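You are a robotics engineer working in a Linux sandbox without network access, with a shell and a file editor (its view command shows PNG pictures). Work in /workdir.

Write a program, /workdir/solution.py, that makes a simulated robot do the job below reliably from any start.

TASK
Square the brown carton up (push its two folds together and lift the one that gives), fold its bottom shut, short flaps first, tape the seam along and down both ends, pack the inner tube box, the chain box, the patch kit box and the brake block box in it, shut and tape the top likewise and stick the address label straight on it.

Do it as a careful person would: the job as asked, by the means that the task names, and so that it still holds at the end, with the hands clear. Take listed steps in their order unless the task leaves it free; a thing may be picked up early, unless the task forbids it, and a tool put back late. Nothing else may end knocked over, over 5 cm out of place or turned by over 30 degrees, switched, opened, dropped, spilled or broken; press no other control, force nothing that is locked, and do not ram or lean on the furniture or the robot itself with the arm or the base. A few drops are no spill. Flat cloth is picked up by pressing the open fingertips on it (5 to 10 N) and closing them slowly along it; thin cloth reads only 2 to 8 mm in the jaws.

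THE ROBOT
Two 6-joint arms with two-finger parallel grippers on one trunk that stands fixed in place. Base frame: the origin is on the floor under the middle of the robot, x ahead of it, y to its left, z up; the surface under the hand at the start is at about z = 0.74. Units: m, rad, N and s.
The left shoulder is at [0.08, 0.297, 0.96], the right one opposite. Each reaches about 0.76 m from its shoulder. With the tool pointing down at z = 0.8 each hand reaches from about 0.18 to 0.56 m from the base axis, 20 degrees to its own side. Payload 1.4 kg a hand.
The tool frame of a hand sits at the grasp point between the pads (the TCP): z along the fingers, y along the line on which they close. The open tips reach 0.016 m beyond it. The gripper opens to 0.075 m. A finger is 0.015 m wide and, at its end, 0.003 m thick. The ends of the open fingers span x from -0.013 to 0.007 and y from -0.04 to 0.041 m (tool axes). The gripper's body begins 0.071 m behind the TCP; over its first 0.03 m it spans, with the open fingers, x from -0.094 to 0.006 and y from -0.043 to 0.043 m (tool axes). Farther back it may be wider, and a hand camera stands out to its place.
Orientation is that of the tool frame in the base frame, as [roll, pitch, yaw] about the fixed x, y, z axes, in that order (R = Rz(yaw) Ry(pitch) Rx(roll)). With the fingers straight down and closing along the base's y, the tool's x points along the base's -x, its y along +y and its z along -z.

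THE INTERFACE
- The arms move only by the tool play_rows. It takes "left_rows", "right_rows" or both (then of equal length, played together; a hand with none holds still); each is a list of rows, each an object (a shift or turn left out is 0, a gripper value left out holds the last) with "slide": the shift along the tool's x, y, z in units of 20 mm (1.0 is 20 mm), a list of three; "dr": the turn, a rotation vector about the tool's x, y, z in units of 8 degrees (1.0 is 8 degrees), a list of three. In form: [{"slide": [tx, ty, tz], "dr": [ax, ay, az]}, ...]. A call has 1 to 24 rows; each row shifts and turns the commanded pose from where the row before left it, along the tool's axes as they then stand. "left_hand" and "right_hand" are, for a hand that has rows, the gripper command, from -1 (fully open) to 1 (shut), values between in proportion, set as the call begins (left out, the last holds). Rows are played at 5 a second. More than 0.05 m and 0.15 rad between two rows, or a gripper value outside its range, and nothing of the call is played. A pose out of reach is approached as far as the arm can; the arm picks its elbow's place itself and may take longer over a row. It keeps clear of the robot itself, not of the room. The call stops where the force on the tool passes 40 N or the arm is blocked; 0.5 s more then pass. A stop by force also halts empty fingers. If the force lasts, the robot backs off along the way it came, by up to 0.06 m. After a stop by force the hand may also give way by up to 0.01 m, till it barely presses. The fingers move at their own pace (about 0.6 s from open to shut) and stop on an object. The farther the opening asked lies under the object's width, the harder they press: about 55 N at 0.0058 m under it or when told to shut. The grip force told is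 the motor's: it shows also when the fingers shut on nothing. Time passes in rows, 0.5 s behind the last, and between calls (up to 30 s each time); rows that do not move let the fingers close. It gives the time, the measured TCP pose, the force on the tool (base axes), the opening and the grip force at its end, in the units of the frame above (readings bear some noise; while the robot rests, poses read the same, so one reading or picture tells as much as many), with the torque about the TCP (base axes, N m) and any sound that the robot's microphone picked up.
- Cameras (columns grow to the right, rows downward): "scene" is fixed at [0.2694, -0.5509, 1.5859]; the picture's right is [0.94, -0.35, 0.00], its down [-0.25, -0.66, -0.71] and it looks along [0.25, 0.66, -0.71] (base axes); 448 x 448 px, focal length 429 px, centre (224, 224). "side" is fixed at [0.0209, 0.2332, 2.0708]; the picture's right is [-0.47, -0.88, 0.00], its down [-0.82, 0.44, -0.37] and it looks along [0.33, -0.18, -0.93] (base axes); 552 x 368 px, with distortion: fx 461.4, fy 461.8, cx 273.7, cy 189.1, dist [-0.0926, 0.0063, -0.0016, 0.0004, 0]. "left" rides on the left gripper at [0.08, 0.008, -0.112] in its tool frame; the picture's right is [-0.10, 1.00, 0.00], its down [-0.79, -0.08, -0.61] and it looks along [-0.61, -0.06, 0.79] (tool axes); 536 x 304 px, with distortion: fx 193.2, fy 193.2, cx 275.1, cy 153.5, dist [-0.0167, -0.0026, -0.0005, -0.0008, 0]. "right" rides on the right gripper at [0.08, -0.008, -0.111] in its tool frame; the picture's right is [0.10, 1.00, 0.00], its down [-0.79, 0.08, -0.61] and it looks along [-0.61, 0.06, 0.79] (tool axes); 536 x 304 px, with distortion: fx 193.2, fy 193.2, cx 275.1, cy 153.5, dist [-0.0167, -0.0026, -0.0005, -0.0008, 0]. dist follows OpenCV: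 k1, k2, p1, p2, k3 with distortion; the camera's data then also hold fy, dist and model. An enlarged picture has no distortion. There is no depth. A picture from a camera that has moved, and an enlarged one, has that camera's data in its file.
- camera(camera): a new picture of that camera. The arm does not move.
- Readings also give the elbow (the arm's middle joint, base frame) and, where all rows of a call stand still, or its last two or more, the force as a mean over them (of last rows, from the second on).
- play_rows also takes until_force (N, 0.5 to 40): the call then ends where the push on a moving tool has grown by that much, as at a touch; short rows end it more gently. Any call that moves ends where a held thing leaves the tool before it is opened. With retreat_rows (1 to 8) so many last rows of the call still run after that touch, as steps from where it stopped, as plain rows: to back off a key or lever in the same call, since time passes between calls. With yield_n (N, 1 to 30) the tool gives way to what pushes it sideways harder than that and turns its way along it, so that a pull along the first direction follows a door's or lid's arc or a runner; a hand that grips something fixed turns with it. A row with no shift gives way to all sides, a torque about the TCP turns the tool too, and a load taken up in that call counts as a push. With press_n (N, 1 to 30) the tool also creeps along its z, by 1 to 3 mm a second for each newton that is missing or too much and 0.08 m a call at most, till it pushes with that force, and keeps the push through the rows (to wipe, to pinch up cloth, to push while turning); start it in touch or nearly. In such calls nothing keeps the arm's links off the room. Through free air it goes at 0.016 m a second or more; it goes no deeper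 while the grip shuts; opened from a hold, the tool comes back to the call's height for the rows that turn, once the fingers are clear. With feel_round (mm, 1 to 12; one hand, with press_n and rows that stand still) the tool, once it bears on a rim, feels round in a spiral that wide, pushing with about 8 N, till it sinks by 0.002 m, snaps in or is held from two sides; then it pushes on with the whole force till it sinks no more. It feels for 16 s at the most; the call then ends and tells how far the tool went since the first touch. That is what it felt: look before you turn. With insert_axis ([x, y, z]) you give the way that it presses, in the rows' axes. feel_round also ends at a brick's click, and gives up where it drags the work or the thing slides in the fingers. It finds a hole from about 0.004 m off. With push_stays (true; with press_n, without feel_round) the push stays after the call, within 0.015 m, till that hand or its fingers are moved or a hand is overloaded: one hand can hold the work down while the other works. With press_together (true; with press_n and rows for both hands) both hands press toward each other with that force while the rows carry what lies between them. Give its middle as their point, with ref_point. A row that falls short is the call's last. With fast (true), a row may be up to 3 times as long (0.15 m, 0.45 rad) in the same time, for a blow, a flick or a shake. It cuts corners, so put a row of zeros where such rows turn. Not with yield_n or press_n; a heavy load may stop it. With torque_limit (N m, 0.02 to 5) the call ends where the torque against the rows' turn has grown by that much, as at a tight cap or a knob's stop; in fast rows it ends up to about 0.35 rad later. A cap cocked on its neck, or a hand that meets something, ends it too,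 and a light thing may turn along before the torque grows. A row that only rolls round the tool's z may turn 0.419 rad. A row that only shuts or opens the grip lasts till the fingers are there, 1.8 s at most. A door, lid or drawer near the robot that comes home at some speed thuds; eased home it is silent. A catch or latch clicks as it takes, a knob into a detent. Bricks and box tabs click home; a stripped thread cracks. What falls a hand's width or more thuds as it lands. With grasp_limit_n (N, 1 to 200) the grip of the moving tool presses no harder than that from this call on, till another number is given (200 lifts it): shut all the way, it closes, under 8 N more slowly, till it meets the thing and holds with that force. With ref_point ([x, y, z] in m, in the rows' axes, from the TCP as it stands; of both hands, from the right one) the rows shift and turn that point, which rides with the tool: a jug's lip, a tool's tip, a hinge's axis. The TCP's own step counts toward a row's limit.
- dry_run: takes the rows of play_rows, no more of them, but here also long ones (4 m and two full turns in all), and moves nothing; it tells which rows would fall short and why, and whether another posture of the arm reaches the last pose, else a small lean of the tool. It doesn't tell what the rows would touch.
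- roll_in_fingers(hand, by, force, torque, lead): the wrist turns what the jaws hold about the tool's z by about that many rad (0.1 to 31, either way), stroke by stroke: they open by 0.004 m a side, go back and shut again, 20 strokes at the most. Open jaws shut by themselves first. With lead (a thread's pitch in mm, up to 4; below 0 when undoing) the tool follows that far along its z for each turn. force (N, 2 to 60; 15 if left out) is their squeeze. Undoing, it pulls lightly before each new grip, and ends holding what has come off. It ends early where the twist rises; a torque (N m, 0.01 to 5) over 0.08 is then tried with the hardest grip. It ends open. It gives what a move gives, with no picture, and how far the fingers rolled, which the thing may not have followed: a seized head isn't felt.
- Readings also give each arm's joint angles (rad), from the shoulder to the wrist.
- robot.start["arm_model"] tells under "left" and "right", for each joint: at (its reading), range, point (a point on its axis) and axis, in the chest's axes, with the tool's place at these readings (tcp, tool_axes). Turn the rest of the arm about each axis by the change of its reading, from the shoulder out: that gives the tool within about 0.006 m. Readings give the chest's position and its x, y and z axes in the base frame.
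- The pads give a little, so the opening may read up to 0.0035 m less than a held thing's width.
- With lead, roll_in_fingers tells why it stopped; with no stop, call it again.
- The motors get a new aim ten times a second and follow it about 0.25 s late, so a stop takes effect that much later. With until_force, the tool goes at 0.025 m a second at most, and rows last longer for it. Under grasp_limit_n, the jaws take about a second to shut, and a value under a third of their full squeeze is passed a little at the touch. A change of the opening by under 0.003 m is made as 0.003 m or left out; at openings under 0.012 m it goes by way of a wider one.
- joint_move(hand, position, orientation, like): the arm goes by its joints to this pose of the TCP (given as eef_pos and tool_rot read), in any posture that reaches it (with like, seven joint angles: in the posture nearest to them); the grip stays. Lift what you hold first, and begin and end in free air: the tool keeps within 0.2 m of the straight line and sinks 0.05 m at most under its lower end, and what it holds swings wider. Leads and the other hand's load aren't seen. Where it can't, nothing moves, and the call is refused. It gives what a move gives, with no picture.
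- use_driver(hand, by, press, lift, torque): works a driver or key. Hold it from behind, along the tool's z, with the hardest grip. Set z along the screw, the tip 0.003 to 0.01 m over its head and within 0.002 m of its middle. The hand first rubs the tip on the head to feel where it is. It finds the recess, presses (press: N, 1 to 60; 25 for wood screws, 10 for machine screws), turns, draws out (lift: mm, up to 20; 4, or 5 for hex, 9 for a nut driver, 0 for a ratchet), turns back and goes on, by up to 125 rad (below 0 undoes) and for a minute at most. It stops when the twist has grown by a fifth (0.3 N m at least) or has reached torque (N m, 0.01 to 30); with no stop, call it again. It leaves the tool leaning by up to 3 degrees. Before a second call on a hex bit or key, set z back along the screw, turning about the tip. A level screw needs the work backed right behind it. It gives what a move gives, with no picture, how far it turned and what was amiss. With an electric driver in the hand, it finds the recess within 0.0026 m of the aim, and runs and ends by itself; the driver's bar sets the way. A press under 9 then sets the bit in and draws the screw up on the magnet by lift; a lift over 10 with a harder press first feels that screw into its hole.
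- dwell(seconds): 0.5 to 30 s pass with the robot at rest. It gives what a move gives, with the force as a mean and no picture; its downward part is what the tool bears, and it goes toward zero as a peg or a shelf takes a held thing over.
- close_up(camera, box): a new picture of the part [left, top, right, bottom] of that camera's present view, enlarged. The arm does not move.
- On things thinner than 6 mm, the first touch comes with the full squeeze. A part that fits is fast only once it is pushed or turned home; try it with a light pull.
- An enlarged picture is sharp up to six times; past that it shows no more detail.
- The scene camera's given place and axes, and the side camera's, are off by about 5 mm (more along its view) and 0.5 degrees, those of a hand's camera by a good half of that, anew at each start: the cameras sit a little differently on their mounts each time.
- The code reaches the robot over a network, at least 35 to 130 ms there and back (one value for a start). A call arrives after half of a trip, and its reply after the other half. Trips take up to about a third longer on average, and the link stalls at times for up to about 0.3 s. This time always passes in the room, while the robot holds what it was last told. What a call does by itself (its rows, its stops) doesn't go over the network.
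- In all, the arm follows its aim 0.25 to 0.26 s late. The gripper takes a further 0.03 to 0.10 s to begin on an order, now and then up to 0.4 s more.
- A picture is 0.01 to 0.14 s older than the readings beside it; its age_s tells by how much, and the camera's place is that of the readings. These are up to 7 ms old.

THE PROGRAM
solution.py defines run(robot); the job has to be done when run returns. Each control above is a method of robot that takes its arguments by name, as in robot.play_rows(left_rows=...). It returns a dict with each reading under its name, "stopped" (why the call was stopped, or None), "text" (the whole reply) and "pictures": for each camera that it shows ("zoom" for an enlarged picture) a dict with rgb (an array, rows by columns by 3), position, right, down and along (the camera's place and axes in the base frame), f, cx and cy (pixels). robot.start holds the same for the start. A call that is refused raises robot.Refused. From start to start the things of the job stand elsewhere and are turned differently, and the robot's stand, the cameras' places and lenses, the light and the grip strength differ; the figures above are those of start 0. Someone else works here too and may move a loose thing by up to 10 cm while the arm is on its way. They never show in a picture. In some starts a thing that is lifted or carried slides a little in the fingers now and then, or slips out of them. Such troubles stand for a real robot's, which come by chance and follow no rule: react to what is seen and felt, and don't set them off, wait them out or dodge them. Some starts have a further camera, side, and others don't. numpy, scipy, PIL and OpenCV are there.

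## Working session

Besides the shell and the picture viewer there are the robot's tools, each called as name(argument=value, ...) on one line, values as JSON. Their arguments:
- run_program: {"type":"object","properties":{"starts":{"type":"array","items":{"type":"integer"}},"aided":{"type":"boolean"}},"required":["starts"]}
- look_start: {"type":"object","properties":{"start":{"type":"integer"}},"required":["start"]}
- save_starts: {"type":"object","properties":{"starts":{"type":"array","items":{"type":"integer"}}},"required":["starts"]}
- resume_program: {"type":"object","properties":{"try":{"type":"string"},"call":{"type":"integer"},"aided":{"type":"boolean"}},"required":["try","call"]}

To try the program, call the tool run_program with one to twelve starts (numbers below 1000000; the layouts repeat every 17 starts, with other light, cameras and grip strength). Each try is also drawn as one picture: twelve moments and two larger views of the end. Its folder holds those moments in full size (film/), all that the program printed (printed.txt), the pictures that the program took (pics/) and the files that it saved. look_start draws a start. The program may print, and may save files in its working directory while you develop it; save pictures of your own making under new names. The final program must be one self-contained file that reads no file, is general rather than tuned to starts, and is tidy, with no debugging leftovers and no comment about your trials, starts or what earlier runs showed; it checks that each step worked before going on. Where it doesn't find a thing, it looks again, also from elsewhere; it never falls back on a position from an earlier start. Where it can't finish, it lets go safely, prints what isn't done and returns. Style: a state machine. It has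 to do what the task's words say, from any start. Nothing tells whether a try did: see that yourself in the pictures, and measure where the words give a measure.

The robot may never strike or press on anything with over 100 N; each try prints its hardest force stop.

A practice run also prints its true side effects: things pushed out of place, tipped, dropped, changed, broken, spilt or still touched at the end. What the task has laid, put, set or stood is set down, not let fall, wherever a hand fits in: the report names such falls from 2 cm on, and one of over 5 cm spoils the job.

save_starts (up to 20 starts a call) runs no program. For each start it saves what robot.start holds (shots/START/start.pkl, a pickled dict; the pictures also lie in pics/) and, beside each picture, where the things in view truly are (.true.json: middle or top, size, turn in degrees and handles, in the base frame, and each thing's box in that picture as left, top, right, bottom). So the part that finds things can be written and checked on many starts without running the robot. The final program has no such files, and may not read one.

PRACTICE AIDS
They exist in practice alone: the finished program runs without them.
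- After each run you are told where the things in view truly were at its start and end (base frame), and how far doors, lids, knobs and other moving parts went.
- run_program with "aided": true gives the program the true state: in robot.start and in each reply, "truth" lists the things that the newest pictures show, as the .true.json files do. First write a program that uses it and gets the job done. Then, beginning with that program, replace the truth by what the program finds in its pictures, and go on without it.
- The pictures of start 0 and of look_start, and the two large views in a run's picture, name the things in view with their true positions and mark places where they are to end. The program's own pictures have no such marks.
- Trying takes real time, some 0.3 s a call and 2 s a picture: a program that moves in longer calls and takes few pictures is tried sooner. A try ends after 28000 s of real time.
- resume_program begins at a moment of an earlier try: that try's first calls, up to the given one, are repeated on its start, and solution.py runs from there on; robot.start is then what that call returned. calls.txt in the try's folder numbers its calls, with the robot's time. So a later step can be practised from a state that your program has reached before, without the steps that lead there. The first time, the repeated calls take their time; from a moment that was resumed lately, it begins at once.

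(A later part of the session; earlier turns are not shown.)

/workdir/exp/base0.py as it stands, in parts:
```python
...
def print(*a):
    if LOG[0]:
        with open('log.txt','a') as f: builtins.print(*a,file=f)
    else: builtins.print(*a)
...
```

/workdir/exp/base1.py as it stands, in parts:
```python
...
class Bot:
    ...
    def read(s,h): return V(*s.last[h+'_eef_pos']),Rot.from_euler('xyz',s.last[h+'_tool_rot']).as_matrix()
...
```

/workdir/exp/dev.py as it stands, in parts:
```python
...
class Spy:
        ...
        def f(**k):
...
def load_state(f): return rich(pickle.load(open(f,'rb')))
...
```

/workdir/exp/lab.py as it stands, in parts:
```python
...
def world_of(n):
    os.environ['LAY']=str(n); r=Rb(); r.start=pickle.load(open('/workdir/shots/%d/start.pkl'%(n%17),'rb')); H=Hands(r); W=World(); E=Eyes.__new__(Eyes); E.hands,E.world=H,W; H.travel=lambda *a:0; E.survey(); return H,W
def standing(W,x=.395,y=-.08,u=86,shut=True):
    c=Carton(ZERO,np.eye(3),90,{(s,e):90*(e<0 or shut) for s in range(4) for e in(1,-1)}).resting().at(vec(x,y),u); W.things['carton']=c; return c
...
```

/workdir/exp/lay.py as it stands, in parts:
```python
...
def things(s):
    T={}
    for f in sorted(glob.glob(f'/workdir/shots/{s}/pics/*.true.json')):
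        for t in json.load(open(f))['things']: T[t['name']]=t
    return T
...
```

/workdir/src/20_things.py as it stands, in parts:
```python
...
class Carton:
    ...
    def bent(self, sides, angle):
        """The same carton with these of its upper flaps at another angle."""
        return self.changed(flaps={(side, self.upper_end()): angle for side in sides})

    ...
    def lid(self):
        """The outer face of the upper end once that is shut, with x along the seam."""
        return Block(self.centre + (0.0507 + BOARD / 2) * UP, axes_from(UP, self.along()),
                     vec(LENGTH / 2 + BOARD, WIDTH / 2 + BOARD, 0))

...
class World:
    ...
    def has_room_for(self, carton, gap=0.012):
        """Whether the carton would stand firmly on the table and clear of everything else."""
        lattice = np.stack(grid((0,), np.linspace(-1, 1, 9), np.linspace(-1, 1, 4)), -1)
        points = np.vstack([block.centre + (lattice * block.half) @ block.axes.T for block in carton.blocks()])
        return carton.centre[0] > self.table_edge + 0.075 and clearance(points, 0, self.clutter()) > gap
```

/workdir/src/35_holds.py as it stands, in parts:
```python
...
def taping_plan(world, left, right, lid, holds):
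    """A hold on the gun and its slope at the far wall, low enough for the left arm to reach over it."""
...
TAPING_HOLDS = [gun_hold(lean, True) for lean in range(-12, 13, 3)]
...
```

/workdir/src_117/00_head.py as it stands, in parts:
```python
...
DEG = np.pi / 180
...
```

```bash
cd /workdir; sed -n 1,510p src/35_holds.py; sed -n 547,560p src/35_holds.py
```

```text
# ---------------------------------------------------------------- holds and pushes
# Each plan gives the aims of one hand through one piece of work, and their cost.

WORK_SPOT, WORK_COURSE = vec(0.385, -0.09), 88      # where both hands get best at the standing carton
FOLD_SPOTS = np.linspace(-0.03, 0.03, 5)
# The left fingertips' way, as (push, gap behind, gap above); they climb the rising wall so as not to catch on the table.
STOPPING = [(0, 0.02, 0.03), (0, 0.002, 0.004)] + [(2, 0, 0.004)] * 3 + [(2, -0.002, 0.009), (2, -0.003, 0.014)]
# The right jaws' way over the top and back, as (corner angle, push downward, gap behind, gap above).
PAST_SQUARE = [(85, 0, 0, 0.003), (95, 4), (106, 5), (116, 5), (126, 5), (137, 5),
               (126, 2), (114, 2), (102, 1), (90, 0, 0.003, 0.002), (84, 0, 0.02, 0.03)]
FEEL_FROM = 0.016   # from how far over its place a held thing is lowered by feel
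ASTRIDE = 0.04      # the opening of the jaws that take the carton past square
FLAP_LEVER = 0.052  # how far from its hinge a short flap is pushed; alike on both sides, or the carton slides
FIRST_BEND = 65     # how far the first long flap is bent by the jaws, degrees
SEAM_SPOT = 0.07    # where the left hand holds the seam, from its middle


def jaws_along(closing, leans, side_leans=(0,)):
    """Tool frames that close along a level direction and lean about it, with a cost for tipping sideways."""
    lean, side_lean, flip = grid(leans, side_leans, (-1, 1))
    z = turn(np.cross(UP, closing), side_lean) @ turn(closing, lean) @ -UP
    return axes_from(z, np.cross(closing, z) * flip[:, None]), 0.1 * np.abs(side_lean)


def flat_frame(carton):
    """On the table under the middle of the wall that the carton lies on, with x toward the left fold."""
    lowest = min((carton.wall(side).centre for side in LONG_SIDES), key=lambda centre: centre[2])
    return Block(vec(*lowest[:2], TABLE), axes_from(UP, carton.along()), ZERO)


def opened(carton, corner):
    """The lying carton at another corner angle, with the wall that it lies on left in place."""
    other = carton.changed(corner=corner)
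    return other.changed(other.centre + flat_frame(carton).centre - flat_frame(other).centre).resting()


def sprung_back(carton):
    """The carton as it is likely to be once nothing holds it."""
    if not carton.upper_end():
        return opened(carton, max(2, carton.corner - 60))
    end = carton.upper_end()
    free = LONG_SIDES if carton.is_shut(60) else range(4)
    return carton.changed(flaps={(side, end): 0.56 * carton.flaps[side, end] for side in free})


def tilted(carton, angle):
    """The flat carton lifted at its right fold as a whole."""
    fold = flat_frame(carton).centre + LENGTH / 2 * carton.along()
    tilt = turn(np.cross(UP, carton.along()), angle)
    return carton.changed(fold + tilt @ (carton.centre - fold), tilt @ carton.axes)


def fold_aim(arm, carton, spot, corner, squeeze=0.0, back=0.0, above=0.0):
    """Shut fingertips on this hand's fold of the carton, as it opens to a corner angle."""
    left_fold = vec(LENGTH / 2, 0, BOARD)
    right_fold = vec(-LENGTH / 2 - WIDTH * np.cos(corner * DEG), 0, BOARD + WIDTH * np.sin(corner * DEG))
    push, inward = squeeze * unit(left_fold - right_fold), -arm.side * AHEAD
    point, push, lean = (left_fold, -push[0] * AHEAD, 52 if corner > 93 else 35) if arm.side > 0 else (right_fold, push, 24)
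    point = point - back * inward + above * UP + spot * LEFT
    axes = axes_from(inward * np.sin(lean * DEG) - UP * np.cos(lean * DEG), LEFT)
    return placed(Aim(point, axes, touch_aims(point, inward, axes).at * vec(0, 1, 1), push), flat_frame(carton))


def astride_aim(arm, carton, spot, corner, press=0.0, back=0.0, above=0.0):
    """Open jaws astride the upper right fold: one fingertip on the top wall, the other behind the right wall."""
    depth = ASTRIDE * np.sin(24 * DEG) - BOARD
    inside = min(0.003, (depth * np.cos(corner * DEG) - BOARD) / np.sin(corner * DEG))
    aim = fold_aim(arm, carton, spot, corner, 0, back - inside, above - depth)
    return aim._replace(at=TIP - ASTRIDE / 2 * LEFT, force=-press * UP)


def slid_along(carton, way):
    return carton.changed(carton.centre + way * carton.along())


def fold_spot(world, arms, carton, creep=0.0):
    """Where along the folds of the flat carton the hands have most room, if it creeps so far to the left."""
    def cost(arm, pose, spot):
        way = [fold_aim(arm, pose, spot, *moment) for moment in ((2, 0, 0.012), (2, 20), (90, 3))]
        return way_cost(arm, way, world.clutter(), 0) + 300 * spot ** 2

    crept = slid_along(carton, creep)
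    if not (world.has_room_for(carton, creep / 2) and world.has_room_for(opened(crept, 90), creep / 2)):
        return None, UNFIT
    return cheapest((spot, cost(arms[0], crept, spot) + cost(arms[1], carton, spot)) for spot in FOLD_SPOTS)


def squaring_plan(world, arms, carton):
    """The left fingertips stop the opened carton while the right jaws raise it and take it past square.

    On the way they push it as far to the right as this and the carrying after it need; that pose is given too.
    """
    left, right = arms

    def plan(there, spot):
        corner = 80 if apart(there, carton) else 106
        stopping = [fold_aim(left, carton, spot, corner, *moment) for moment in STOPPING]
        stopping += [fold_aim(left, there, spot, angle, 2, 0, 0.014) for angle in (corner, 95)]
        stopping += [fold_aim(left, there, spot, 106, 0, *gaps) for gaps in [(0.004, 0.014), (0.09, 0.08), (0.15, 0.17)]]
        pushing = [astride_aim(right, carton, spot, carton.corner, 0, 0.02, 0.03)]
        pushing += [astride_aim(right, carton, spot, angle, 0, 0, 0.003) for angle in np.linspace(carton.corner, 76, 6)]
        pushing += [astride_aim(right, there, spot, *moment) for moment in PAST_SQUARE]
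        yielding = fold_aim(left, there, spot, 106, 0, 0.014, 0.003)    # as far as the wall may push the left hand back
        cost = way_cost(left, stopping + [yielding], world.clutter(), 0) + way_cost(right, pushing, world.clutter(), 0)
        return ({left: stopping, right: pushing}, opened(there, 82)), cost + 600 * spot ** 2

    def rate(there):
        (ways, square), cost = cheapest(plan(there, spot) for spot in FOLD_SPOTS)
        if cost >= UNFIT or not world.has_room_for(opened(there, 135), 0):
            return None, UNFIT
        tip = tip_for(square, BOTTOM)
        return (ways, square), cost + min(carrying_cost(world, arms, square, square.at(WORK_SPOT, WORK_COURSE), tip), 20 * TIGHT) / 4

    return search([(slid_along(carton, -shift), 60 * shift) for shift in (0, 0.025, 0.05, 0.075, 0.1)], rate, 4)


def drag_plan(arm, point, start, goal, blocks, press, rise=0.0):
    """Shut fingertips that come down on a point of a thing, draw it to a goal and lift off."""
    way, down = carried(Aim(point, LEVEL), start, goal).point - point, -press * UP
    drag = down + 0.45 * press * way / max(norm(way), 0.005)
    moments = [(start, rise + 0.03, ZERO), (start, 0, ZERO), (start, 0, down)]
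    moments += [(between(start, goal, part), 0, drag) for part in np.linspace(0, 1, 6)]
    moments += [(goal, 0, down / 2), (goal, 0, ZERO), (goal, rise + 0.05, ZERO)]
    return choose(arm, [Stage(shifted(carried(touch_aims(point, -UP, STEEP), start, pose), above * UP, force),
                              blocks, 2 * (1 + STEEP[:, 2, 2])) for pose, above, force in moments], 0, rigid=True)


def tipping(carton, goal, tip):
    """The poses of a carton that is lifted a little, tipped about its long axis and set down at a goal."""
    poses = [carton.toward(goal, part) for part in np.linspace(0, 1, 10)]
    poses = [pose.tipped(tip * i / 9).resting(0.012) for i, pose in enumerate(poses)]
    return [carton] + poses + [poses[-1].resting(-0.002)]


def squeeze_plan(world, arm, poses):
    """Shut fingertips on a short wall, from before the touch through the carton's poses to after it.

    They hold best when they meet the wall at a slant, with the back of one finger toward it.
    """
    carton = poses[0]
    wall = carton.wall(carton.side_of(arm))
    inward, normal = unit(carton.centre - wall.centre) @ carton.axes, -wall.axes[:, 0] @ carton.axes
    lean, toward, roll = grid((56, 60), np.arange(0, 360, 5), np.arange(0, 360, 5))
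    axes = axes_from(normal, UP) @ turn(UP, toward) @ turn(LEFT, lean) @ turn(UP, roll)
    axes = axes[np.abs(axes[:, :, 0] @ normal + 0.05) < 0.2]
    balance = np.average([block.centre for block in carton.blocks()], 0,
                         [block.half.prod() for block in carton.blocks()])
    point = (wall.centre + BOARD / 2 * wall.axes[:, 0] + balance - 2 * carton.centre) @ carton.axes
    point += 0.02 * (normal - inward)   # toward the sharper corner, so that the squeeze squares the carton
    moments = [(carton, 0.025, 0), (carton, 0, 0)] + [(pose, 0, 8) for pose in poses]
    moments += [(poses[-1], 0, 0), (poses[-1], 0.025, 0)]
    return choose(arm, [Stage(placed(touch_aims(point - gap * inward, inward, axes, force), pose), world.around())
                        for pose, gap, force in moments], 0, rigid=True)


def carrying_cost(world, arms, carton, goal, tip):
    return sum(squeeze_plan(world, arm, tipping(carton, goal, tip))[1] for arm in arms)


def tip_for(carton, end):
    """By how much the carton has to be tipped, if it lies on a wall, to stand with this end up."""
    return 0 if carton.upper_end() else 90 * np.sign(np.cross(end * carton.axes[:, 2], UP) @ carton.along())


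def short_flap_plan(world, arm, carton, side, others=None):
    """Shut fingertips that fold a short flap in and past level, keeping to their half of the carton."""
    end, out = carton.upper_end(), unit(carton.wall(side).centre - carton.centre)
    start, stages = carton.flaps[side, end], []
    angles = [start - 20, *(start + (90 - start) * vec(0, 0.11, 0.22, 0.33, 0.5, 0.67, 0.83, 1))]
    angles += [102, 112 if end == BOTTOM else 105, 102]
    for angle in angles:
        bent = carton.changed(flaps={(k, end): max(angle, carton.flaps[k, end]) for k in SHORT_SIDES})
        bent = bent.squared() if angle > 25 else bent
        face = bent.flap(side, end).axes[:, 0]
        point = carton.hinge(side, end) + FLAP_LEVER * (UP * np.cos(angle * DEG) - out * np.sin(angle * DEG))
        lean = np.arccos(np.clip(-ATTITUDES[:, :, 2] @ face, -1, 1)) / DEG
        axes = ATTITUDES[(lean < 70) & ((lean > 50) & (np.abs(ATTITUDES[:, :, 0] @ face) < 0.3) | (angle > 25))]
        blocks = world.around() + [bent.wall(k)._replace(margin=0.004) for k in range(4)]
        blocks += [bent.flap(k, end)._replace(margin=-0.01 if k == side or bent.flaps[k, end] > 80 else 0.004)
                   for k in range(4)]
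        blocks.append(Block(carton.centre - 0.2 * out, axes_from(UP, out), vec(0.2, 0.25, 0.6), 0.008))
        stages.append(Stage(touch_aims(point + BOARD / 2 * face, -face, axes, np.clip(angle - start, 0, 20) / 5),
                            blocks, 0.3 * (-axes[:, :, 2] @ face) * (angle < 60)))
    return choose(arm, stages[:-1] + [stages[-1]._replace(others=others)], 0)


def span_plan(world, arm, carton, away):
    """Open jaws that take the left short flap down and then hold both, clear of the long flap `away`."""
    side, end = carton.left_side(), carton.upper_end()
    out, stages = unit(carton.wall(side).centre - carton.centre), []
    axes, _ = jaws_along(out, np.arange(-50, 51, 5))
    for angle in (30, 50, 65, 80, 95):
        point = (carton.hinge(side, end) + 0.0725 * (UP * np.cos(angle * DEG) - out * np.sin(angle * DEG))
                 - 0.039 * out + BOARD / 2 * UP - 0.005 * carton.wall(away).axes[:, 0])
        blocks = world.around() + carton.blocks()[:4]
        blocks += [carton.flap(away, end, max(45 * (angle > 90), carton.flaps[away, end])), carton.flap(4 - away, end)]
        stages.append(Stage(Aim(point, axes, touch_aims(point, -UP, axes).at * vec(1, 0, 1),
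                                -UP * np.clip(angle - 60, 0, 30) / 6), blocks))
    return choose(arm, stages, OPEN, rigid=True)


def pinch_plan(world, arm, poses, side, others=None, leave=0.05):
    """Jaws that come down over a standing flap, go with it through the carton's poses and draw off it again."""
    flaps = [pose.flap(side, pose.upper_end()) for pose in poses]
    spot, lean, flip = grid(np.linspace(-1, 1, 7) * (flaps[0].half[1] - 0.012), np.arange(-80, 81, 5), (-1, 1))
    z = turn(AHEAD, lean) @ -UP
    axes, stages = axes_from(z, np.cross(AHEAD, z) * flip[:, None]), []
    for i, back in [(0, 0.05)] + [(i, 0) for i in range(len(poses))] + [(-1, leave)]:
        blocks = [block._replace(margin=-0.003) for block in poses[i].blocks()]
        blocks.append(flaps[i]._replace(half=flaps[i].half + back * AHEAD))
        stages.append(Stage(placed(Aim((0.018 + back) * UP + spot[:, None] * LEFT, axes), flaps[i]),
                            world.around() + blocks, 0, others))
    return choose(arm, stages, 0.014, rigid=True)


def bend_plan(world, arm, carton, side, angles, others, leave=0.05):
    return pinch_plan(world, arm, [carton.bent([side], angle) for angle in angles], side, others, leave)


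def truing_plan(world, arms, carton, goal):
    """Both hands on the short flaps of the standing tube, which they draw to a goal and a little past square."""
    poses = [carton.toward(goal, min(part, 1)).changed(corner=carton.corner + (92 - carton.corner) * part)
             for part in (0, 0.25, 0.5, 0.75, 1, 1.2, 1)]
    ways, total, others = {}, 0, None
    for arm in arms:
        ways[arm], cost = pinch_plan(world, arm, poses, carton.side_of(arm), others)
        total, others = total + cost, swept(arm, ways[arm][-2:], 0.034)
    return ways, total


def seam_plan(world, arm, carton, others, taping):
    """Jaws that bear on both long flaps across the seam and take them down; also their opening at each aim.

    They keep clear of the other arm, first as it holds a flap and then as it comes taping.
    """
    end, lid = carton.upper_end(), carton.lid()
    start = min(carton.flaps[side, end] for side in LONG_SIDES) - 3
    axes, cost = jaws_along(lid.axes[:, 1], np.arange(-50, 51, 5), (-5, 0, 5))
    cost = cost + 2 * np.maximum(axes[:, 2, 2] + 0.87, 0)
    moments = [(start, 0.05, 0)] + [(start + (68 - start) * part, 0, 5 * part) for part in (0, 0.35, 0.7, 1)]
    stages, openings = [], []
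    for angle, above, force in moments + [(80, 0, 5.5), (90, 0, 6)]:
        flaps = [carton.flap(side, end, max(angle, carton.flaps[side, end] - 3)) for side in LONG_SIDES]
        high, low = sorted((flap.centre + flap.axes @ vec(BOARD / 2, 0, 0.019) for flap in flaps), key=lambda p: -p[2])
        across = (low - high) @ lid.axes[:, 1]
        openings.append(min(OPEN, abs(across)))
        point = high + np.sign(across) * openings[-1] / 2 * lid.axes[:, 1] + SEAM_SPOT * lid.axes[:, 0] + above * UP
        push = -force * sum(flap.axes[:, 0] * (angle >= carton.flaps[side, end] - 3) for side, flap in zip(LONG_SIDES, flaps))
        stages.append(Stage(Aim(point, axes, touch_aims(point, -UP, axes).at * vec(1, 0, 1), push * vec(0.5, 0.5, 1)),
                            world.around() + carton.blocks()[:4], cost, taping if angle == 90 else others if angle < 70 else None))
    aims, cost = choose(arm, stages, OPEN, rigid=True)
    return (aims, openings), cost


def first_bend_plan(world, arm, carton, side, others):
    """The first long flap bent over the short ones, and then a little more."""
    angles = [*np.linspace(carton.flaps[side, carton.upper_end()], FIRST_BEND - 10, 5), FIRST_BEND]
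    return bend_plan(world, arm, carton, side, angles, others, 0)


def slip_off_plan(world, arm, carton, hold):
    """Loosened jaws that slide along the long flap that they held and off its end, swivelling as they must."""
    out, swivel = arm.side * carton.along(), np.arange(-40, 41, 10)
    way = (LENGTH / 2 + 0.055 - (hold.point - carton.centre) @ out) * out
    blocks = world.around() + [block._replace(margin=-0.006) for block in carton.blocks()]
    return choose(arm, [Stage(Aim(hold.point + part * way, turn(hold.axes[:, 1], min(1, 2 * part) * swivel) @ hold.axes),
                              blocks, np.abs(swivel) / 10) for part in np.linspace(0, 1, 9)[1:]], 0.022, rigid=True)


def second_bend_plan(world, arm, carton, side, others):
    """The second long flap bent as far as the first one leaves room for, and eased back."""
    start = carton.flaps[side, carton.upper_end()]
    return search([(angle, (68 - angle) / 2) for angle in (68, 63, 58)], lambda angle: bend_plan(
        world, arm, carton, side, [*np.linspace(start, angle, 5), 0.55 * angle], others), 5)


def long_flaps_cost(world, left, right, carton, first, others=None):
    """The cost of the holds that shut the long flaps, with this one before the other."""
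    hold, cost = first_bend_plan(world, right, carton, first, others)
    holding, half_shut = swept(right, hold[-1:], 0.022), carton.bent(SHORT_SIDES, 88).bent([first], FIRST_BEND)
    if cost < UNFIT:
        cost += second_bend_plan(world, left, half_shut, 4 - first, holding)[1]
    return cost + seam_plan(world, left, half_shut.bent([4 - first], 30), holding, None)[1]


def shutting_cost(world, left, right, carton, first):
    """The cost of all the holds that shut the upper end, with this long flap before the other."""
    side, carton = carton.left_side(), carton.squared()
    span, cost = span_plan(world, left, carton, first)
    spanning = swept(left, span[-1:], OPEN)
    cost += long_flaps_cost(world, left, right, carton.bent(SHORT_SIDES, 92), first, spanning)
    if cost < UNFIT:
        cost += short_flap_plan(world, left, carton, side)[1]
        cost += short_flap_plan(world, right, carton, 2 - side, spanning)[1]
    return cost


def brace_plan(world, arm, lid, others):
    """Shut fingertips that press the carton to the table beside the seam."""
    index, along, across = grid(np.arange(len(STEEP)), (-0.06, -0.02, 0.02, 0.06), (-0.048, 0.048))
    point = lid.centre + np.c_[along, -across] @ lid.axes[:, :2].T
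    cost = 3 * np.abs(along - 0.02) + 2 * (1 + STEEP[index, 2, 2])
    return choose(arm, [Stage(touch_aims(point + above * UP, -UP, STEEP[index], force), world.around(), cost, others)
                        for above, force in ((0.025, 0), (0, 13))], 0, rigid=True)


def gun_hold(lean, flipped):
    """A hold on the gun's handle, in the gun's frame; flipped, the hand camera looks over the roll."""
    along = -0.06 if flipped else 0.001 * lean - 0.082
    return Aim(vec(along, HANDLE[1], -0.002), turn(LEFT, -lean) @ DOWN @ turn(UP, 180 * flipped))


def roller_aim(hold, lid, along, height, slope, ahead=0.0, up=0.0):
    """The gun's roller at a place in the seam's plane, with the gun sloping down to it from its handle."""
    axes = axes_from(LEFT, -vec(np.cos(slope * DEG), 0, np.sin(slope * DEG))) @ hold.axes
    return placed(Aim(vec(along, 0, height), axes, (ROLLER - hold.point) @ hold.axes, vec(ahead, 0, up)), lid)


# Places of the roller, as (along the seam, over the lid, slope of the gun, push along the seam, push upward).
WALL_RUN, WALL_DEPTH = LENGTH / 2 + BOARD + ROLLER_RADIUS, 0.045
FAR_DEPTH = 0.06    # the tape ends up to two centimetres behind the roller
TAPE_BEFORE = (-WALL_RUN - 0.02, -WALL_DEPTH, 79, 0, 0)
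TAPE_UP = [(-WALL_RUN, -WALL_DEPTH, 79, 0, 0), (-WALL_RUN, -WALL_DEPTH, 79, 4, 0), (-WALL_RUN, -0.02, 79, 4, 0)]
TAPE_CLIMB = [(-WALL_RUN + 0.8 * rise, rise - 0.003, 79, 2.5, 0) for rise in np.arange(0, 0.035, 0.006)]
TAPE_OVER = [(-0.108, ROLLER_RADIUS, 79, 1.5, -4), (-0.015, ROLLER_RADIUS, 92, 1, -4.5)]
TAPE_BACK = [(-0.015, 0.035, 92, 0, 0), (-WALL_RUN - 0.02, 0.035, 79, 0, 0)]
TAPE_OFF = [(WALL_RUN + 0.012, -0.05, 42, 0, 0), (WALL_RUN + 0.045, -0.02, 56, 0, 0), (WALL_RUN + 0.05, 0.045, 60, 0, 0)]


def tape_along(slope):
    return [(0.03, ROLLER_RADIUS, 70, 1, -4.5), (0.06, ROLLER_RADIUS, 45, 1, -4.5), (0.085, ROLLER_RADIUS, slope, 0.5, -4)]


def tape_to_edge(slope):
    return [(along, ROLLER_RADIUS, slope, 0.5, -4) for along in (0.062, 0.108)]


def tape_round(slope, beyond=0.008):
    return [(0.122, 0.0085, slope, 0, -1), (WALL_RUN + beyond, 0.003, slope, 0, 0), (WALL_RUN + beyond, -0.015, slope, 0, 0)]


def tape_down(slope):
    return [(WALL_RUN, -0.015, slope, -4, 0), (WALL_RUN, -FAR_DEPTH, slope + 6, -4, -0.5),
            (WALL_RUN, -FAR_DEPTH, slope + 6, 0, 0)]


def tape_braced(slope):
    """The places that the roller goes through while the left hand braces the carton."""
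    return tape_to_edge(slope) + tape_round(slope) + tape_down(slope)


def with_gun(arm, hold):
    loaded = copy(arm)
    loaded.load(hold, GUN_SPHERES, GUN_WEIGHT, ROLL)
    loaded.opening = 0.02
    return loaded


def taping_plan(world, left, right, lid, holds):
    """A hold on the gun and its slope at the far wall, low enough for the left arm to reach over it."""
    options, blocks = [], world.around()
    for hold in holds:
        loaded = with_gun(right, hold)
        start = way_cost(loaded, [roller_aim(hold, lid, *place) for place in [TAPE_BEFORE] + TAPE_UP + TAPE_CLIMB[:4] + TAPE_OVER], blocks)
        for slope in range(-10, 36, 5) if start < UNFIT else (20,):
            way = [roller_aim(hold, lid, *place) for place in tape_along(slope) + tape_braced(slope) + TAPE_OFF]
            options.append(((hold, slope, swept(loaded, way[3:-3])), start + way_cost(loaded, way, blocks) + 0.02 * abs(slope)))
    return search(options, lambda option: (option[:2], brace_plan(world, left, lid, option[2])[1]), 2.5)


TAPING_HOLDS = [gun_hold(lean, True) for lean in range(-12, 13, 3)]
GUN_HOLDS = [gun_hold(lean, False) for lean in (0, 10, 20, 30, 40)] + TAPING_HOLDS
GUN_JAWS = 0.055


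def grasp_costs(arm, holds, thing, blocks, opening):
    """The cost of each hold on a thing that lies on the table, with the way down to it."""
    return np.max([posture_costs(arm, Stage(shifted(placed(holds, thing), above * UP), blocks), opening)[1]
                   for above in (0, 0.07)], 0)


def gun_costs(world, arm, gun, holds):
    return grasp_costs(arm, stack(holds), gun, world.all_but('gun'), GUN_JAWS)


def gun_aside(world, arm, gun):
    """A place for the gun well to the right and across the arm, where it can be gripped the other way round."""
    here, options = gun_costs(world, arm, gun, GUN_HOLDS), []
    for distance, direction, across in zip(*grid(np.arange(0.33, 0.5, 0.03), range(-70, -10, 5), (70, 82, 94))):
        axes = turn(UP, direction + across)
        centre = arm.base + distance * heading(direction) - axes @ HANDLE
        place = gun._replace(centre=vec(*centre[:2], gun.centre[2]), axes=axes)
        centres, radii = place.centre + GUN_SPHERES[:, :3] @ axes.T, GUN_SPHERES[:, 3]
        if centres[:, 0].min() > world.table_edge + 0.02 and clearance(centres, radii, world.all_but('gun')) > 0.025:
            cost = np.min(here + gun_costs(world, arm, place, GUN_HOLDS)) + gun_costs(world, arm, place, TAPING_HOLDS).mean()
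            options.append((place, cost + 60 * max(centres[:, 1].max() + 0.54, 0) + 3 * apart(place, gun)))
    return best_of(options or [(gun, 0)], 'lay the gun ready')


def box_holds(half):
    """Holds on a box, in its own frame, with the camera on either side."""
    lean, along, about = grid(np.arange(-40, 41, 4), np.linspace(-1, 1, 5) * (half[0] / 3 + 0.002), (0, 180))
    return Aim(np.outer(along, AHEAD) + (half[2] - 0.017) * UP, turn(UP, about) @ turn(LEFT, lean) @ DOWN, TIP)


def jaws_for(box):
    return min(OPEN, 2 * box.half[1] + 0.024)


def hold_costs(arm, box, blocks):
    """The cost of each hold on a box that lies on the table."""
    holds = box_holds(box.half)
    return 40 * np.abs(holds.point[:, 0]) + grasp_costs(arm, holds, box, blocks, jaws_for(box))


def way_in(arm, laid, floor):
    """Aims that bring a held box from over the standing flaps down to where it is laid."""
    def at_height(height):
        return shifted(laid, (TABLE + height - laid.point[..., 2:]) * UP)

    return [shifted(at_height(0.225), 0.05 * arm.side * floor.axes[:, 0]), at_height(0.15), shifted(laid, FEEL_FROM * UP), laid]


def slot_costs(world, arm, carton, name, holds=None, brush=0.0):
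    """For each hold on a box, the cost of laying it in its place, if the hand may brush the carton by so much."""
    holds, names, arm = holds or box_holds(SLOTS[name].half), list(SLOTS), copy(arm)
    arm.unload()
    about = turn(UP, 180 * (holds.axes[:, 0, 0] * arm.side < 0))
    laid = placed(Aim(SLOTS[name].centre + dot(about, holds.point[:, None]), about @ holds.axes, TIP), carton.floor())
    blocks = world.all_but('carton', *names) + [block._replace(margin=-brush) for block in carton.blocks()]
    blocks += [moved(SLOTS[k], ORIGIN, carton.floor()) for k in names[:names.index(name)]]
    return 2 * np.max([posture_costs(arm, Stage(aims, blocks), 2 * SLOTS[name].half[1] + 0.008)[1]
                       for aims in way_in(arm, laid, carton.floor())], 0)


def packer_of(arms, name):
    """Between the standing flaps a hand fits only when it leans, so each hand packs the far half of the carton."""
    return arms[int(SLOTS[name].centre[0] > 0)]


def pack_plan(world, arms, name):
    """The arm and the hold to take a box with; and a better place on the table, if it cannot go straight in."""
    box, packer, blocks = world.things[name], packer_of(arms, name), [TABLE_TOP] + world.all_but(name)
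    inside, here = slot_costs(world, packer, world.carton, name), {arm: hold_costs(arm, box, blocks) for arm in arms}
    options = [(packer, None, here[packer] + inside)]
    for x, y, course in zip(*grid(np.arange(0.24, 0.5, 0.04), np.arange(0.08, 0.34, 0.04), range(0, 180, 30))):
        pose = box._replace(centre=vec(x, y, box.centre[2]), axes=turn(UP, course))
        if options[0][2].min() > 10 and x > world.table_edge + 0.06 and clearance(corners_of(pose), 0, blocks[1:]) > 0.02:
            after = 6 + np.min(hold_costs(packer, pose, blocks) + inside)
            options += [(arm, way_round, after + here[arm] + hold_costs(arm, way_round, blocks))
                        for arm in arms if after + here[arm].min() < min(option[2].min() for option in options)
                        for way_round in (pose, pose._replace(axes=turn(UP, course + 180)))]
    arm, place, costs = min(options, key=lambda option: option[2].min())
    return (arm, pick(box_holds(box.half), costs.argmin()), place), costs.min()


def fetch_plan(world, arms, arm, name):
    """An arm's way to draw a box over the table with the fingertips, toward where the jaws can take it; and that place."""
    box, blocks, options = world.things[name], world.all_but(name), []
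    for distance, direction in zip(*grid((0.04, 0.07, 0.1, 0.14), range(0, 360, 20))):
        way = distance * heading(direction)
        goal = box._replace(centre=box.centre + way)
        gap = clearance(np.vstack([corners_of(box) + way * part for part in (0.4, 0.7, 1)]), 0, blocks)
        if goal.centre[0] > world.table_edge + 0.07:
            cost = hold_costs(arm, goal, blocks + [TABLE_TOP]).min() / 2 + 30 * norm(goal.centre - arm.base)
            options.append((goal, cost + 1000 * max(0.01 - gap, 0)))

    def rate(goal):
        way, cost = drag_plan(arm, box.centre + box.half[2] * UP, box, goal, blocks, 3.5)
        return (way, goal), cost

    (way, goal), cost = search(options, rate, 1)
    return (arm, way, goal), cost + (cost < UNFIT and min(pack_plan(world.changed(name, goal), arms, name)[1], TIGHT))


def free_place(world, arm, name, hold, home):
    """A free place on the table for a held thing, as near to where it came from as can be."""
    places = [home._replace(centre=home.centre + vec(x, y, 0)) for x, y in zip(*grid(*[np.arange(-0.12, 0.13, 0.04)] * 2))]
    return best_of([(place, 50 * apart(place, home) + UNFIT * (place.centre[0] < min(home.centre[0], world.table_edge + 0.07))
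                     + way_cost(arm, [placed(hold, place), shifted(placed(hold, place), 0.07 * UP)], world.all_but()))
                    for place in places], f'put the {name} down')


# Places of the fingertips that hold the label, as (along the label, over it, how far the fingers point down).
LABEL_DOWN = [(0.027, 0.08, 25), (0.027, 0.055, 25), (0.012, 0.035, 28), (0.004, 0.018, 30), (0.002, 0.006, 33)]
LABEL_AWAY = [(0.002, 0.01, 33), (-0.033, 0.02, 33), (-0.1, 0.06, 33)]


def label_hold(slant):
    """A hold on the label's free end, in its own frame, with the fingers at a slant to its length."""
    return Aim(np.multiply.outer(-0.041 - 0.00013 * np.abs(slant), AHEAD), axes_from(heading(slant), -LEFT), TIP)


def label_aim(label, hold, along, height, pitch):
    point = hold.point + np.multiply.outer(along, AHEAD) + np.multiply.outer(height, UP)
    return placed(Aim(point, turn(LEFT, pitch) @ hold.axes, TIP), label)


def label_place(carton):
    """The label in the middle of the nearer flap, with its long side along the seam."""
    return moved(Block(WIDTH / 4 * LEFT, turn(UP, 180), LABEL_HALF), ORIGIN, carton.lid())


def dab_plan(world, arm, label, along, others=None):
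    """Shut fingertips that come down on a part of the label, press it and lift off."""
    point = label.centre + along * label.axes[:, 0]
    return choose(arm, [Stage(touch_aims(point + above * UP, -UP, STEEP, force), world.around(), 2 * (1 + STEEP[:, 2, 2]), others)
                        for above, force in ((0.03, 0), (0, 0), (0, 6), (0, 0), (0.03, 0))], 0, rigid=True)


        steps += [lambda: peeling_plan(world, arms, carton.bent(range(4), 90))[1]]
    if not shut:
        steps += [lambda: taping_plan(world, left, right, carton.lid(), TAPING_HOLDS)[1],
                  lambda: min(shutting_cost(world, left, right, carton, first) for first in LONG_SIDES)]
    return steps
```

```bash
cd /workdir; cat exp/lab.py | head -50; cat exp/drive.py; cat /tmp/mockall.txt
```

```text
exec(open('/workdir/exp/replay.py').read())
mock_eyes(); MOCK=True
def world_of(n):
    os.environ['LAY']=str(n); r=Rb(); r.start=pickle.load(open('/workdir/shots/%d/start.pkl'%(n%17),'rb')); H=Hands(r); W=World(); E=Eyes.__new__(Eyes); E.hands,E.world=H,W; H.travel=lambda *a:0; E.survey(); return H,W
def standing(W,x=.395,y=-.08,u=86,shut=True):
    c=Carton(ZERO,np.eye(3),90,{(s,e):90*(e<0 or shut) for s in range(4) for e in(1,-1)}).resting().at(vec(x,y),u); W.things['carton']=c; return c
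exec(open('/workdir/exp/why.py').read()); log=print
def job_at(path):
    d=load_state('/workdir/runs/'+path); J=Job.__new__(Job); J.__dict__.update(d['J']); J.hands,J.world=d['H'],d['W']; J.left,J.right=J.hands.arms; J.held={getattr(J,a):h for a,h in J.held.items()}; return J
def save_job(J,state):
    if MOCK: return
    r=J.hands.robot; J.hands.robot=None; keep={k:v for k,v in J.__dict__.items() if k not in('rises','hands','left','right','world','eyes')}; keep['held']={a.name:h for a,h in J.held.items()}; keep['pinching']=[a.name for a in J.pinching]
    pickle.dump(plain(dict(n=r.n,truth=r.truth,state=state,H=J.hands,W=J.world,E=eyes_state(J.eyes),J=keep)),open('state%d.pkl'%r.n,'wb')); J.hands.robot=r
def make_job(robot,path=None):
    mock_eyes() if MOCK else watch_eyes()
    if not path: return Job(Spy(robot)),'survey'
    d=load_state(path); J=Job.__new__(Job); J.__dict__.update({'rises':cycle(FOLD_RISES),'seam':None,'track':0,'gun_ready':d['W'].things.get('gun'),'doubts':[],'passes':Counter(),'shifts':0,'pinching':['right']*(d['state']=='hold_seam' and d['H'].right.opening<.001),**d['J']}); J.hands,J.world=d['H'],d['W']; J.left,J.right=J.hands.arms; J.held={getattr(J,a):h for a,h in J.held.items()}
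    J.pinching={getattr(J,a) for a in J.pinching}; J.hands.sounds=''; J.hands.caution=0; J.hands.robot=r=Spy(robot,d['n']); r.truth={**d['truth'],**r.truth}; J.eyes=eyes_from(d['E'],J.hands,J.world); J.eyes.rg=np.random.default_rng(0)
    if d['state']=='tape' and not J.seam: J.seam=J.left.aim
    return J,d['state']
def drive(robot,path=None,until=None,count=199,state=None,hybrid=False,troubles=6,trace=False):
    global HYBRID; HYBRID=hybrid
    J,st=make_job(robot,path); state=getattr(J,state or st); visits=Counter(); left=[troubles]; roll=Job.roll; feel=Hands.feel_ahead
    if trace: trace_moves(J,trace)
    def _roll(s,places,*a):
        r=roll(s,places,*a)
        if MOCK: return vec(places[-1][0]+.012*(places[-1][3]==2.5),0,places[-1][1])
        log('   roll #%d'%s.hands.robot.n,np.round(places[-1],3),(r*1e3).round()); return r
    def _feel(s,*a):
        if MOCK: return .016
        r=feel(s,*a); log('   felt %.1f'%(r*1e3)); return r
    Job.roll=_roll; Hands.feel_ahead=_feel; init=Trouble.__init__
    def _print(text):
        log('PRINT',text); MOCK or builtins.print(text[:150]); e=sys.exc_info()[1]
        if not isinstance(e,Trouble): return
        log('TROUBLE',e,'#%d'%J.hands.robot.n,[f.name+':%d'%f.lineno for f in traceback.extract_tb(e.__traceback__)[1:]]); left[0]-=1
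        if 'posture' in str(e): log(*[w[:200] for w in WHY[-2:]],sep='\n')
        elif not MOCK: log(*[astr(J.hands,a) for a in J.hands.arms],sep='\n')
    globals()['print']=_print
    while state and count and left[0]>=0:
        key=state,len(J.taped),len(J.unpacked); visits[key]+=1
        if visits[key]>TRIES: state=J.finish
        log('=== #%d %s t=%.0f cpu=%.0f'%(J.hands.robot.n,state.__name__,J.hands.reply['time_s'],time.process_time()),cstr(J.world.carton) if MOCK and J.world.things else ''); count-=1; WHY.clear()
        try: state=J.attempt(state)
        except Exception:
            log(traceback.format_exc()); raise
        save_job(J,state and state.__name__)
        if state and state.__name__==until: break
    log('=== end #%d'%J.hands.robot.n)
    return J

def trace_moves(J,name):
    move=Hands.move
    def _move(H,paths,step=.025,grip=None,rest=0,**o):
        if sys._getframe(1).f_code.co_name in('travel','settle','grip') or not paths: return move(H,paths,step,grip,rest,**o)
        paths={a:p if isinstance(p,list) else [p] for a,p in paths.items()}
        for i in range(max(map(len,paths.values()))):
            move(H,{a:p[min(i,len(p)-1)] for a,p in paths.items()},step,grip,rest,**o); J.eyes.close_up(J.world.carton.centre,.25); c=true_thing(H.robot.now,'carton',J.world.carton)
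            log(' >%d'%H.robot.n,cstr(c),'tilt %.1f'%(c.axes[2,0]/DEG),'' if c.upper_end() else flat_frame(c).centre[:2],*['\n        '+astr(H,a) for a in paths if a.aim.force.any()])
    Hands.move=_move
```

```bash
cd /workdir; export OMP_NUM_THREADS=1; cat > /tmp/t1.py <<'E'
exec(open('/workdir/exp/lab.py').read())
for n in (3,):
    H,W=world_of(n); print(n,W.table_edge,[(a.offset/DEG).round(1) for a in H.arms]); print({k:v.centre.round(3) for k,v in W.things.items()})
    for x,y,u in [(.385,-.09,88),(.365,-.09,88),(.405,-.09,88),(.385,-.11,88),(.385,-.09,84)]:
        c=standing(W,x,y,u); WHY.clear(); t=time.time()
        p,cost=taping_plan(W,*H.arms,c.lid(),TAPING_HOLDS)
        print(x,y,u,W.has_room_for(c.bent(range(4),0),.02),'cost %.1f'%cost,p and p[1],'%.1fs'%(time.time()-t),len(WHY)); 
        if cost>50: print(WHY[0][:250])
E
python3 /tmp/t1.py 2>&1 | cut -c1-300; cat exp/why.py
```

```text
3 0.268 [array([ 1.6, -1.3,  0.3, -1.7, -0.7, -0.6]), array([-1.6, -0.1, -0.5, 10. ,  0.4, -1.1])]
{'carton': array([ 0.45 , -0.17 ,  0.746]), 'gun': array([ 0.5  , -0.51 ,  0.769]), 'inner tube box': array([0.461, 0.283, 0.761]), 'chain box': array([0.363, 0.169, 0.755]), 'patch kit box': array([0.5  , 0.062, 0.752]), 'brake block box': array([0.51 , 0.15 , 0.755]), 'label': array([0.625, 0.14 ,
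0.385 -0.09 88 False cost 7668.8 10 18.4s 74
taping_plan right 6573 of 10: 0:joints[ 29 -34 180 -83 -27 -17]; 1:joints[ 36 -26 179 -90 -33 -19]; 2:joints[ 37 -26 178 -93 -31 -13]; 3:joints[ 37 -38 174 -76 -31 -13]
0.365 -0.09 88 True cost 10119.4 25 10.0s 66
taping_plan right 7074 of 10: 0:joints[ 34 -47 182 -72 -31 -18]; 1:joints[ 41 -35 181 -84 -38 -20]; 2:joints[ 42 -35 181 -87 -36 -15]; 3:joints[ 42 -47 176 -70 -36 -15]
0.405 -0.09 88 False cost 7581.2 10 16.4s 75
taping_plan right 6569 of 10: 0:joints[ 26 -24 177 -90 -23 -16]; 1:joints[ 32 -19 176 -94 -29 -18]; 2:joints[ 32 -19 175 -96 -27 -12]
0.385 -0.11 88 True cost 10115.1 20 14.1s 66
taping_plan right 6574 of 10: 0:joints[ 21 -40 181 -77 -19 -15]; 1:joints[ 29 -33 180 -83 -27 -17]; 2:joints[ 29 -33 180 -86 -24 -11]; 3:joints[ 29 -45 175 -69 -24 -11]
0.385 -0.09 84 False cost 7582.0 10 12.8s 64
taping_plan right 6575 of 10: 0:joints[ 36 -33 180 -85 -37 -20]; 1:joints[ 42 -23 179 -94 -43 -22]; 2:joints[ 42 -23 178 -98 -40 -16]; 3:joints[ 42 -36 174 -81 -40 -16]


_choose=choose; _way_cost=way_cost; WHY=[]
def explain(arm,stages,aims,opening,cost):
    o=[]
    for i,(s,a) in enumerate(zip(stages,aims)):
        q=arm.solve(a); c=arm.command_for(a); sp=arm.spheres(q,opening)
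        if joint_slack(c)<.03: o.append('%d:joints%s'%(i,(c/DEG).round().astype(int)))
        tl=arm.spheres(c,opening)[0]-arm.shift; O=s.others
        for k,P,B,o2 in [(b.centre.round(2),sp[0],[b],None) for b in s.blocks]+[('trunk*',tl,TRUNK,None)]+([('arm',sp[0],[],(O.true,O.radii+.01)),('arm*',tl,[],(O.told,O.radii+.015))] if O else []):
            g=clearance(P[:,None],sp[1][:,None],B,o2)
            if g.min()<0: o.append('%d:%s sph%d/%d %.0fmm'%(i,k,g.argmin(),len(g),1e3*g.min()))
    WHY.append('%s %s %.0f of %d: %s'%(__import__('sys')._getframe(2).f_code.co_name,arm.name,cost,len(stages),'; '.join(o[:6])))
def choose(arm,stages,opening=None,rigid=False):
    aims,cost=_choose(arm,stages,opening,rigid)
    if cost>=UNFIT: explain(arm,stages,aims,opening,cost)
    return aims,cost
def way_cost(arm,aims,blocks,opening=None,others=None):
    cost=_way_cost(arm,aims,blocks,opening,others)
    if cost>=UNFIT and (len(WHY)<3 or MOCK): explain(arm,[Stage(a,blocks,0,others) for a in aims],aims,opening,cost)
    return cost
```

```bash
cd /workdir; export OMP_NUM_THREADS=1; cat /tmp/mockall.txt; cat > /tmp/t2.py <<'E'
exec(open('/workdir/exp/lab.py').read())
import glob,re
seen={}
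for d in sorted(glob.glob('/workdir/runs/1[01]*_start*'))[::-1]:
    n=int(d.split('start')[1]); f=sorted(glob.glob(d+'/state*.pkl'))
    if n%17 in seen or not f: continue
    try: H=load_state(f[0])['H']
    except Exception as e: continue
    seen[n%17]=[(a.offset/DEG).round(1) for a in H.arms]
for k in sorted(seen): print(k,*seen[k])
print(np.std(np.array(list(seen.values())).reshape(-1,6),0))
E
python3 /tmp/t2.py 2>&1 | cut -c1-300
```

```text
0 [ 0.3  0.6 -0.3 -2.4 -3.1  3. ] [-0.4  0.8 -0.7 -3.7 -0.2 -3.9]
1 [ 0.8  0.2 -0.  -0.4 -1.  -1. ] [0.8 0.2 0.1 1.8 1.8 1.6]
2 [ 0.9  0.5  0.3  1.5 -2.2  3.6] [ 0.6  0.3 -0.5  3.6  1.9  3.8]
3 [ 0.9  0.4 -0.4  1.7 -0.7 -5.3] [ 0.4  0.1 -0.5  6.4  1.1  1.6]
4 [ 0.7  0.3 -0.2  3.3 -2.  -3.5] [ 0.8  0.6 -0.5 -0.   0.6  0.1]
5 [ 0.4  0.4 -0.3 -2.2 -0.   1. ] [ 1.   0.6 -0.6 -2.5 -0.6 -1.6]
6 [-0.5  0.1  0.3  0.6 -1.8  0.5] [ 0.   0.2 -1.   1.4 -1.1 -2.1]
7 [-0.5 -0.5 -0.1 -0.1  0.2 -0.3] [ 0.1  0.4  0.2 -3.  -0.3  1.1]
8 [-0.4  0.2  0.6  0.3 -0.9  0.9] [ 0.4  0.3 -0.5  0.8 -2.   2.9]
9 [-0.3 -0.1 -0.3  3.7 -0.9 -1.8] [-0.1  0.7 -0.5 -0.9  0.9  1.3]
10 [ 1.   0.5 -0.1  3.5 -2.8 -3.2] [ 0.4  0.4  0.4  2.   0.9 -1. ]
11 [-0.9  0.1  0.5 -2.7  1.  -1. ] [-0.2  0.6 -0.5 -1.8 -1.1 -0.3]
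12 [ 0.2  0.5  0.  -4.5  0.3 -0.4] [ 0.8  1.  -1.  -0.7 -1.8  1.9]
13 [-0.1 -0.4 -0.1 -0.5  1.2 -3.8] [ 0.1  0.5 -0.  -1.8  1.7 -1.7]
14 [ 0.8 -0.2  0.8  2.5 -1.3 -1.9] [ 0.3  0.2  0.1 -2.   1.9 -0.8]
15 [-0.5  0.6 -0.  -0.5  0.3 -5.9] [ 0.6  0.7 -1.1  3.9 -1.4 -0.5]
16 [-0.9 -0.5  0.2 -0.   1.  -1.4] [ 0.1  0.1 -0.5 -0.7 -1.4  2.5]
[0.544 0.347 0.449 2.464 1.377 2.398]
```

```bash
cd /workdir; sleep 120; cat /tmp/mockall.txt; cat tools/reloc.sh
```

```text
0: 34 PRINT Done.  cpu 96.6
1: 32 PRINT Done.  cpu 79.5
2: 32 PRINT Done.  cpu 100.8
3: 0  
4: 34 PRINT Done.  cpu 71.0
5: 30 PRINT Done.  cpu 99.0
6: 34 PRINT Done.  cpu 80.9
7: 33 PRINT Done.  cpu 69.7
8: 35 PRINT Done.  cpu 155.8
9: 30 PRINT Done.  cpu 71.5
10: 31 PRINT Done.  cpu 88.4
11: 33 PRINT Done.  cpu 147.6
12: 31 PRINT Done.  cpu 114.5
13: 31 PRINT Done.  cpu 111.1
14: 32 PRINT Done.  cpu 143.3
15: 33 PRINT Done.  cpu 118.1
16: 33 PRINT Done.  cpu 92.9
cd /workdir; export OMP_NUM_THREADS=1; (python3 exp/reloc.py 0/2 "$@" > /tmp/r0.txt 2>&1 & python3 exp/reloc.py 1/2 "$@" > /tmp/r1.txt 2>&1; wait); cat /tmp/r0.txt /tmp/r1.txt | cut -c1-120 | tail -${TAIL:-30}
```

```bash
cd /workdir; export OMP_NUM_THREADS=1; cat exp/reloc.py | head -40; time (SMALL=1 timeout 560 tools/reloc.sh 1)
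```

```text
"relocalisation of the carton from disturbed guesses: reloc.py part/parts every"
exec(open('/workdir/exp/replay.py').read())
part,parts=map(int,sys.argv[1].split('/')); every=int(sys.argv[2]); k=0; out=[]
if len(sys.argv)>3: exec(open(sys.argv[3]).read())
for run in sorted(os.path.basename(d[:-5]) for d in glob.glob('/workdir/runs/*/kept')):
    for rec in records(run):
        if rec['kind']!='sight' or (rec['name']=='carton')==bool(os.environ.get('SMALL')) or rec['who']=='take_in': continue
        k+=1
        if k%every or (k//every)%parts!=part: continue
        try: r,E,P=scene_of(rec)
        except Exception: continue
        t=true_thing(r['truth'],r['name'],r['guesses'][0]); g=r['guesses'][0]
        if not t or errors(r['name'],g,t)[1]>25: continue
        rg=np.random.default_rng(k); d=rg.uniform(.03,.1)*heading(rg.uniform(0,360)); a=rg.uniform(-35,35)
        t0=time.process_time(); s=E.sight(r['name'],[nudged(g,np.r_[d,0,0,a])],P); txt,size=errors(r['name'],s.thing,t); bad=(apart(s.thing,t)>.025 if r['name']=='carton' else size>22)
        out.append((bad,s.trusted(),time.process_time()-t0))
        if bad: print(run[:3],run[-3:],r['n'],r['who'][:10],r['name'][:5],''.join(p.camera.name[0] for p in P),'%.0fmm %.0f'%(norm(d)*1e3,a),'%.2f/%.2f'%s[1:],'true %.2f/%.2f'%E.sight(r['name'],[g],P)[1:],txt[:34],flush=True)
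out=np.array(out); print(len(out),'bad',out[:,0].sum(),'bad&trusted',(out[:,0]*out[:,1]).sum(),'t %.1f'%out[:,2].mean())
107 104 645 put_down chain sl 64mm -30 0.09/0.33 true 1.09/0.15 +24 -6 +0 yaw+88.8
107 104 737 pack chain sr 30mm -18 1.73/0.03 true 1.81/0.07 +2 +32 +0 yaw+0.1
110 108 660 take_stock patch lslrsrs 98mm 7 0.28/0.02 true 1.23/0.05 +30 +2 +0 yaw+85.5
111 112 429 take_box inner sl 61mm 17 0.99/0.13 true 1.95/0.04 -3 +43 +0 yaw+2.1
111 113 288 take_stock patch lslrsrs 74mm 7 2.00/0.21 true 2.05/0.13 -15 +4 +0 yaw+15.6
Traceback (most recent call last):
  File "/workdir/exp/reloc.py", line 6, in <module>
    for rec in records(run):
               ~~~~~~~^^^^^
  File "<string>", line 23, in records
FileNotFoundError: [Errno 2] No such file or directory: '/workdir/runs/115_start125/finds.pkl'
107 106 548 pack chain sr 56mm 12 1.51/0.07 true 1.77/0.13 +3 +35 +0 yaw+1.0
107 107 477 put_down chain sl 75mm -28 0.52/0.32 true 1.58/0.09 -6 +52 +0 yaw+1.2
107 107 519 pack chain sr 75mm 0 1.49/0.11 true 1.45/0.09 +1 +35 +0 yaw+0.1
110 109 506 pack chain sr 64mm -3 1.90/0.10 true 1.75/0.11 -3 +29 +0 yaw+1.2
111 113 864 pack brake sr 46mm 34 0.92/0.08 true 2.32/0.11 -14 -48 +0 yaw-4.2
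Traceback (most recent call last):
  File "/workdir/exp/reloc.py", line 6, in <module>
    for rec in records(run):
               ~~~~~~~^^^^^
  File "<string>", line 23, in records
FileNotFoundError: [Errno 2] No such file or directory: '/workdir/runs/115_start125/finds.pkl'
real	1m32.833s
user	2m48.266s
sys	0m2.957s
```

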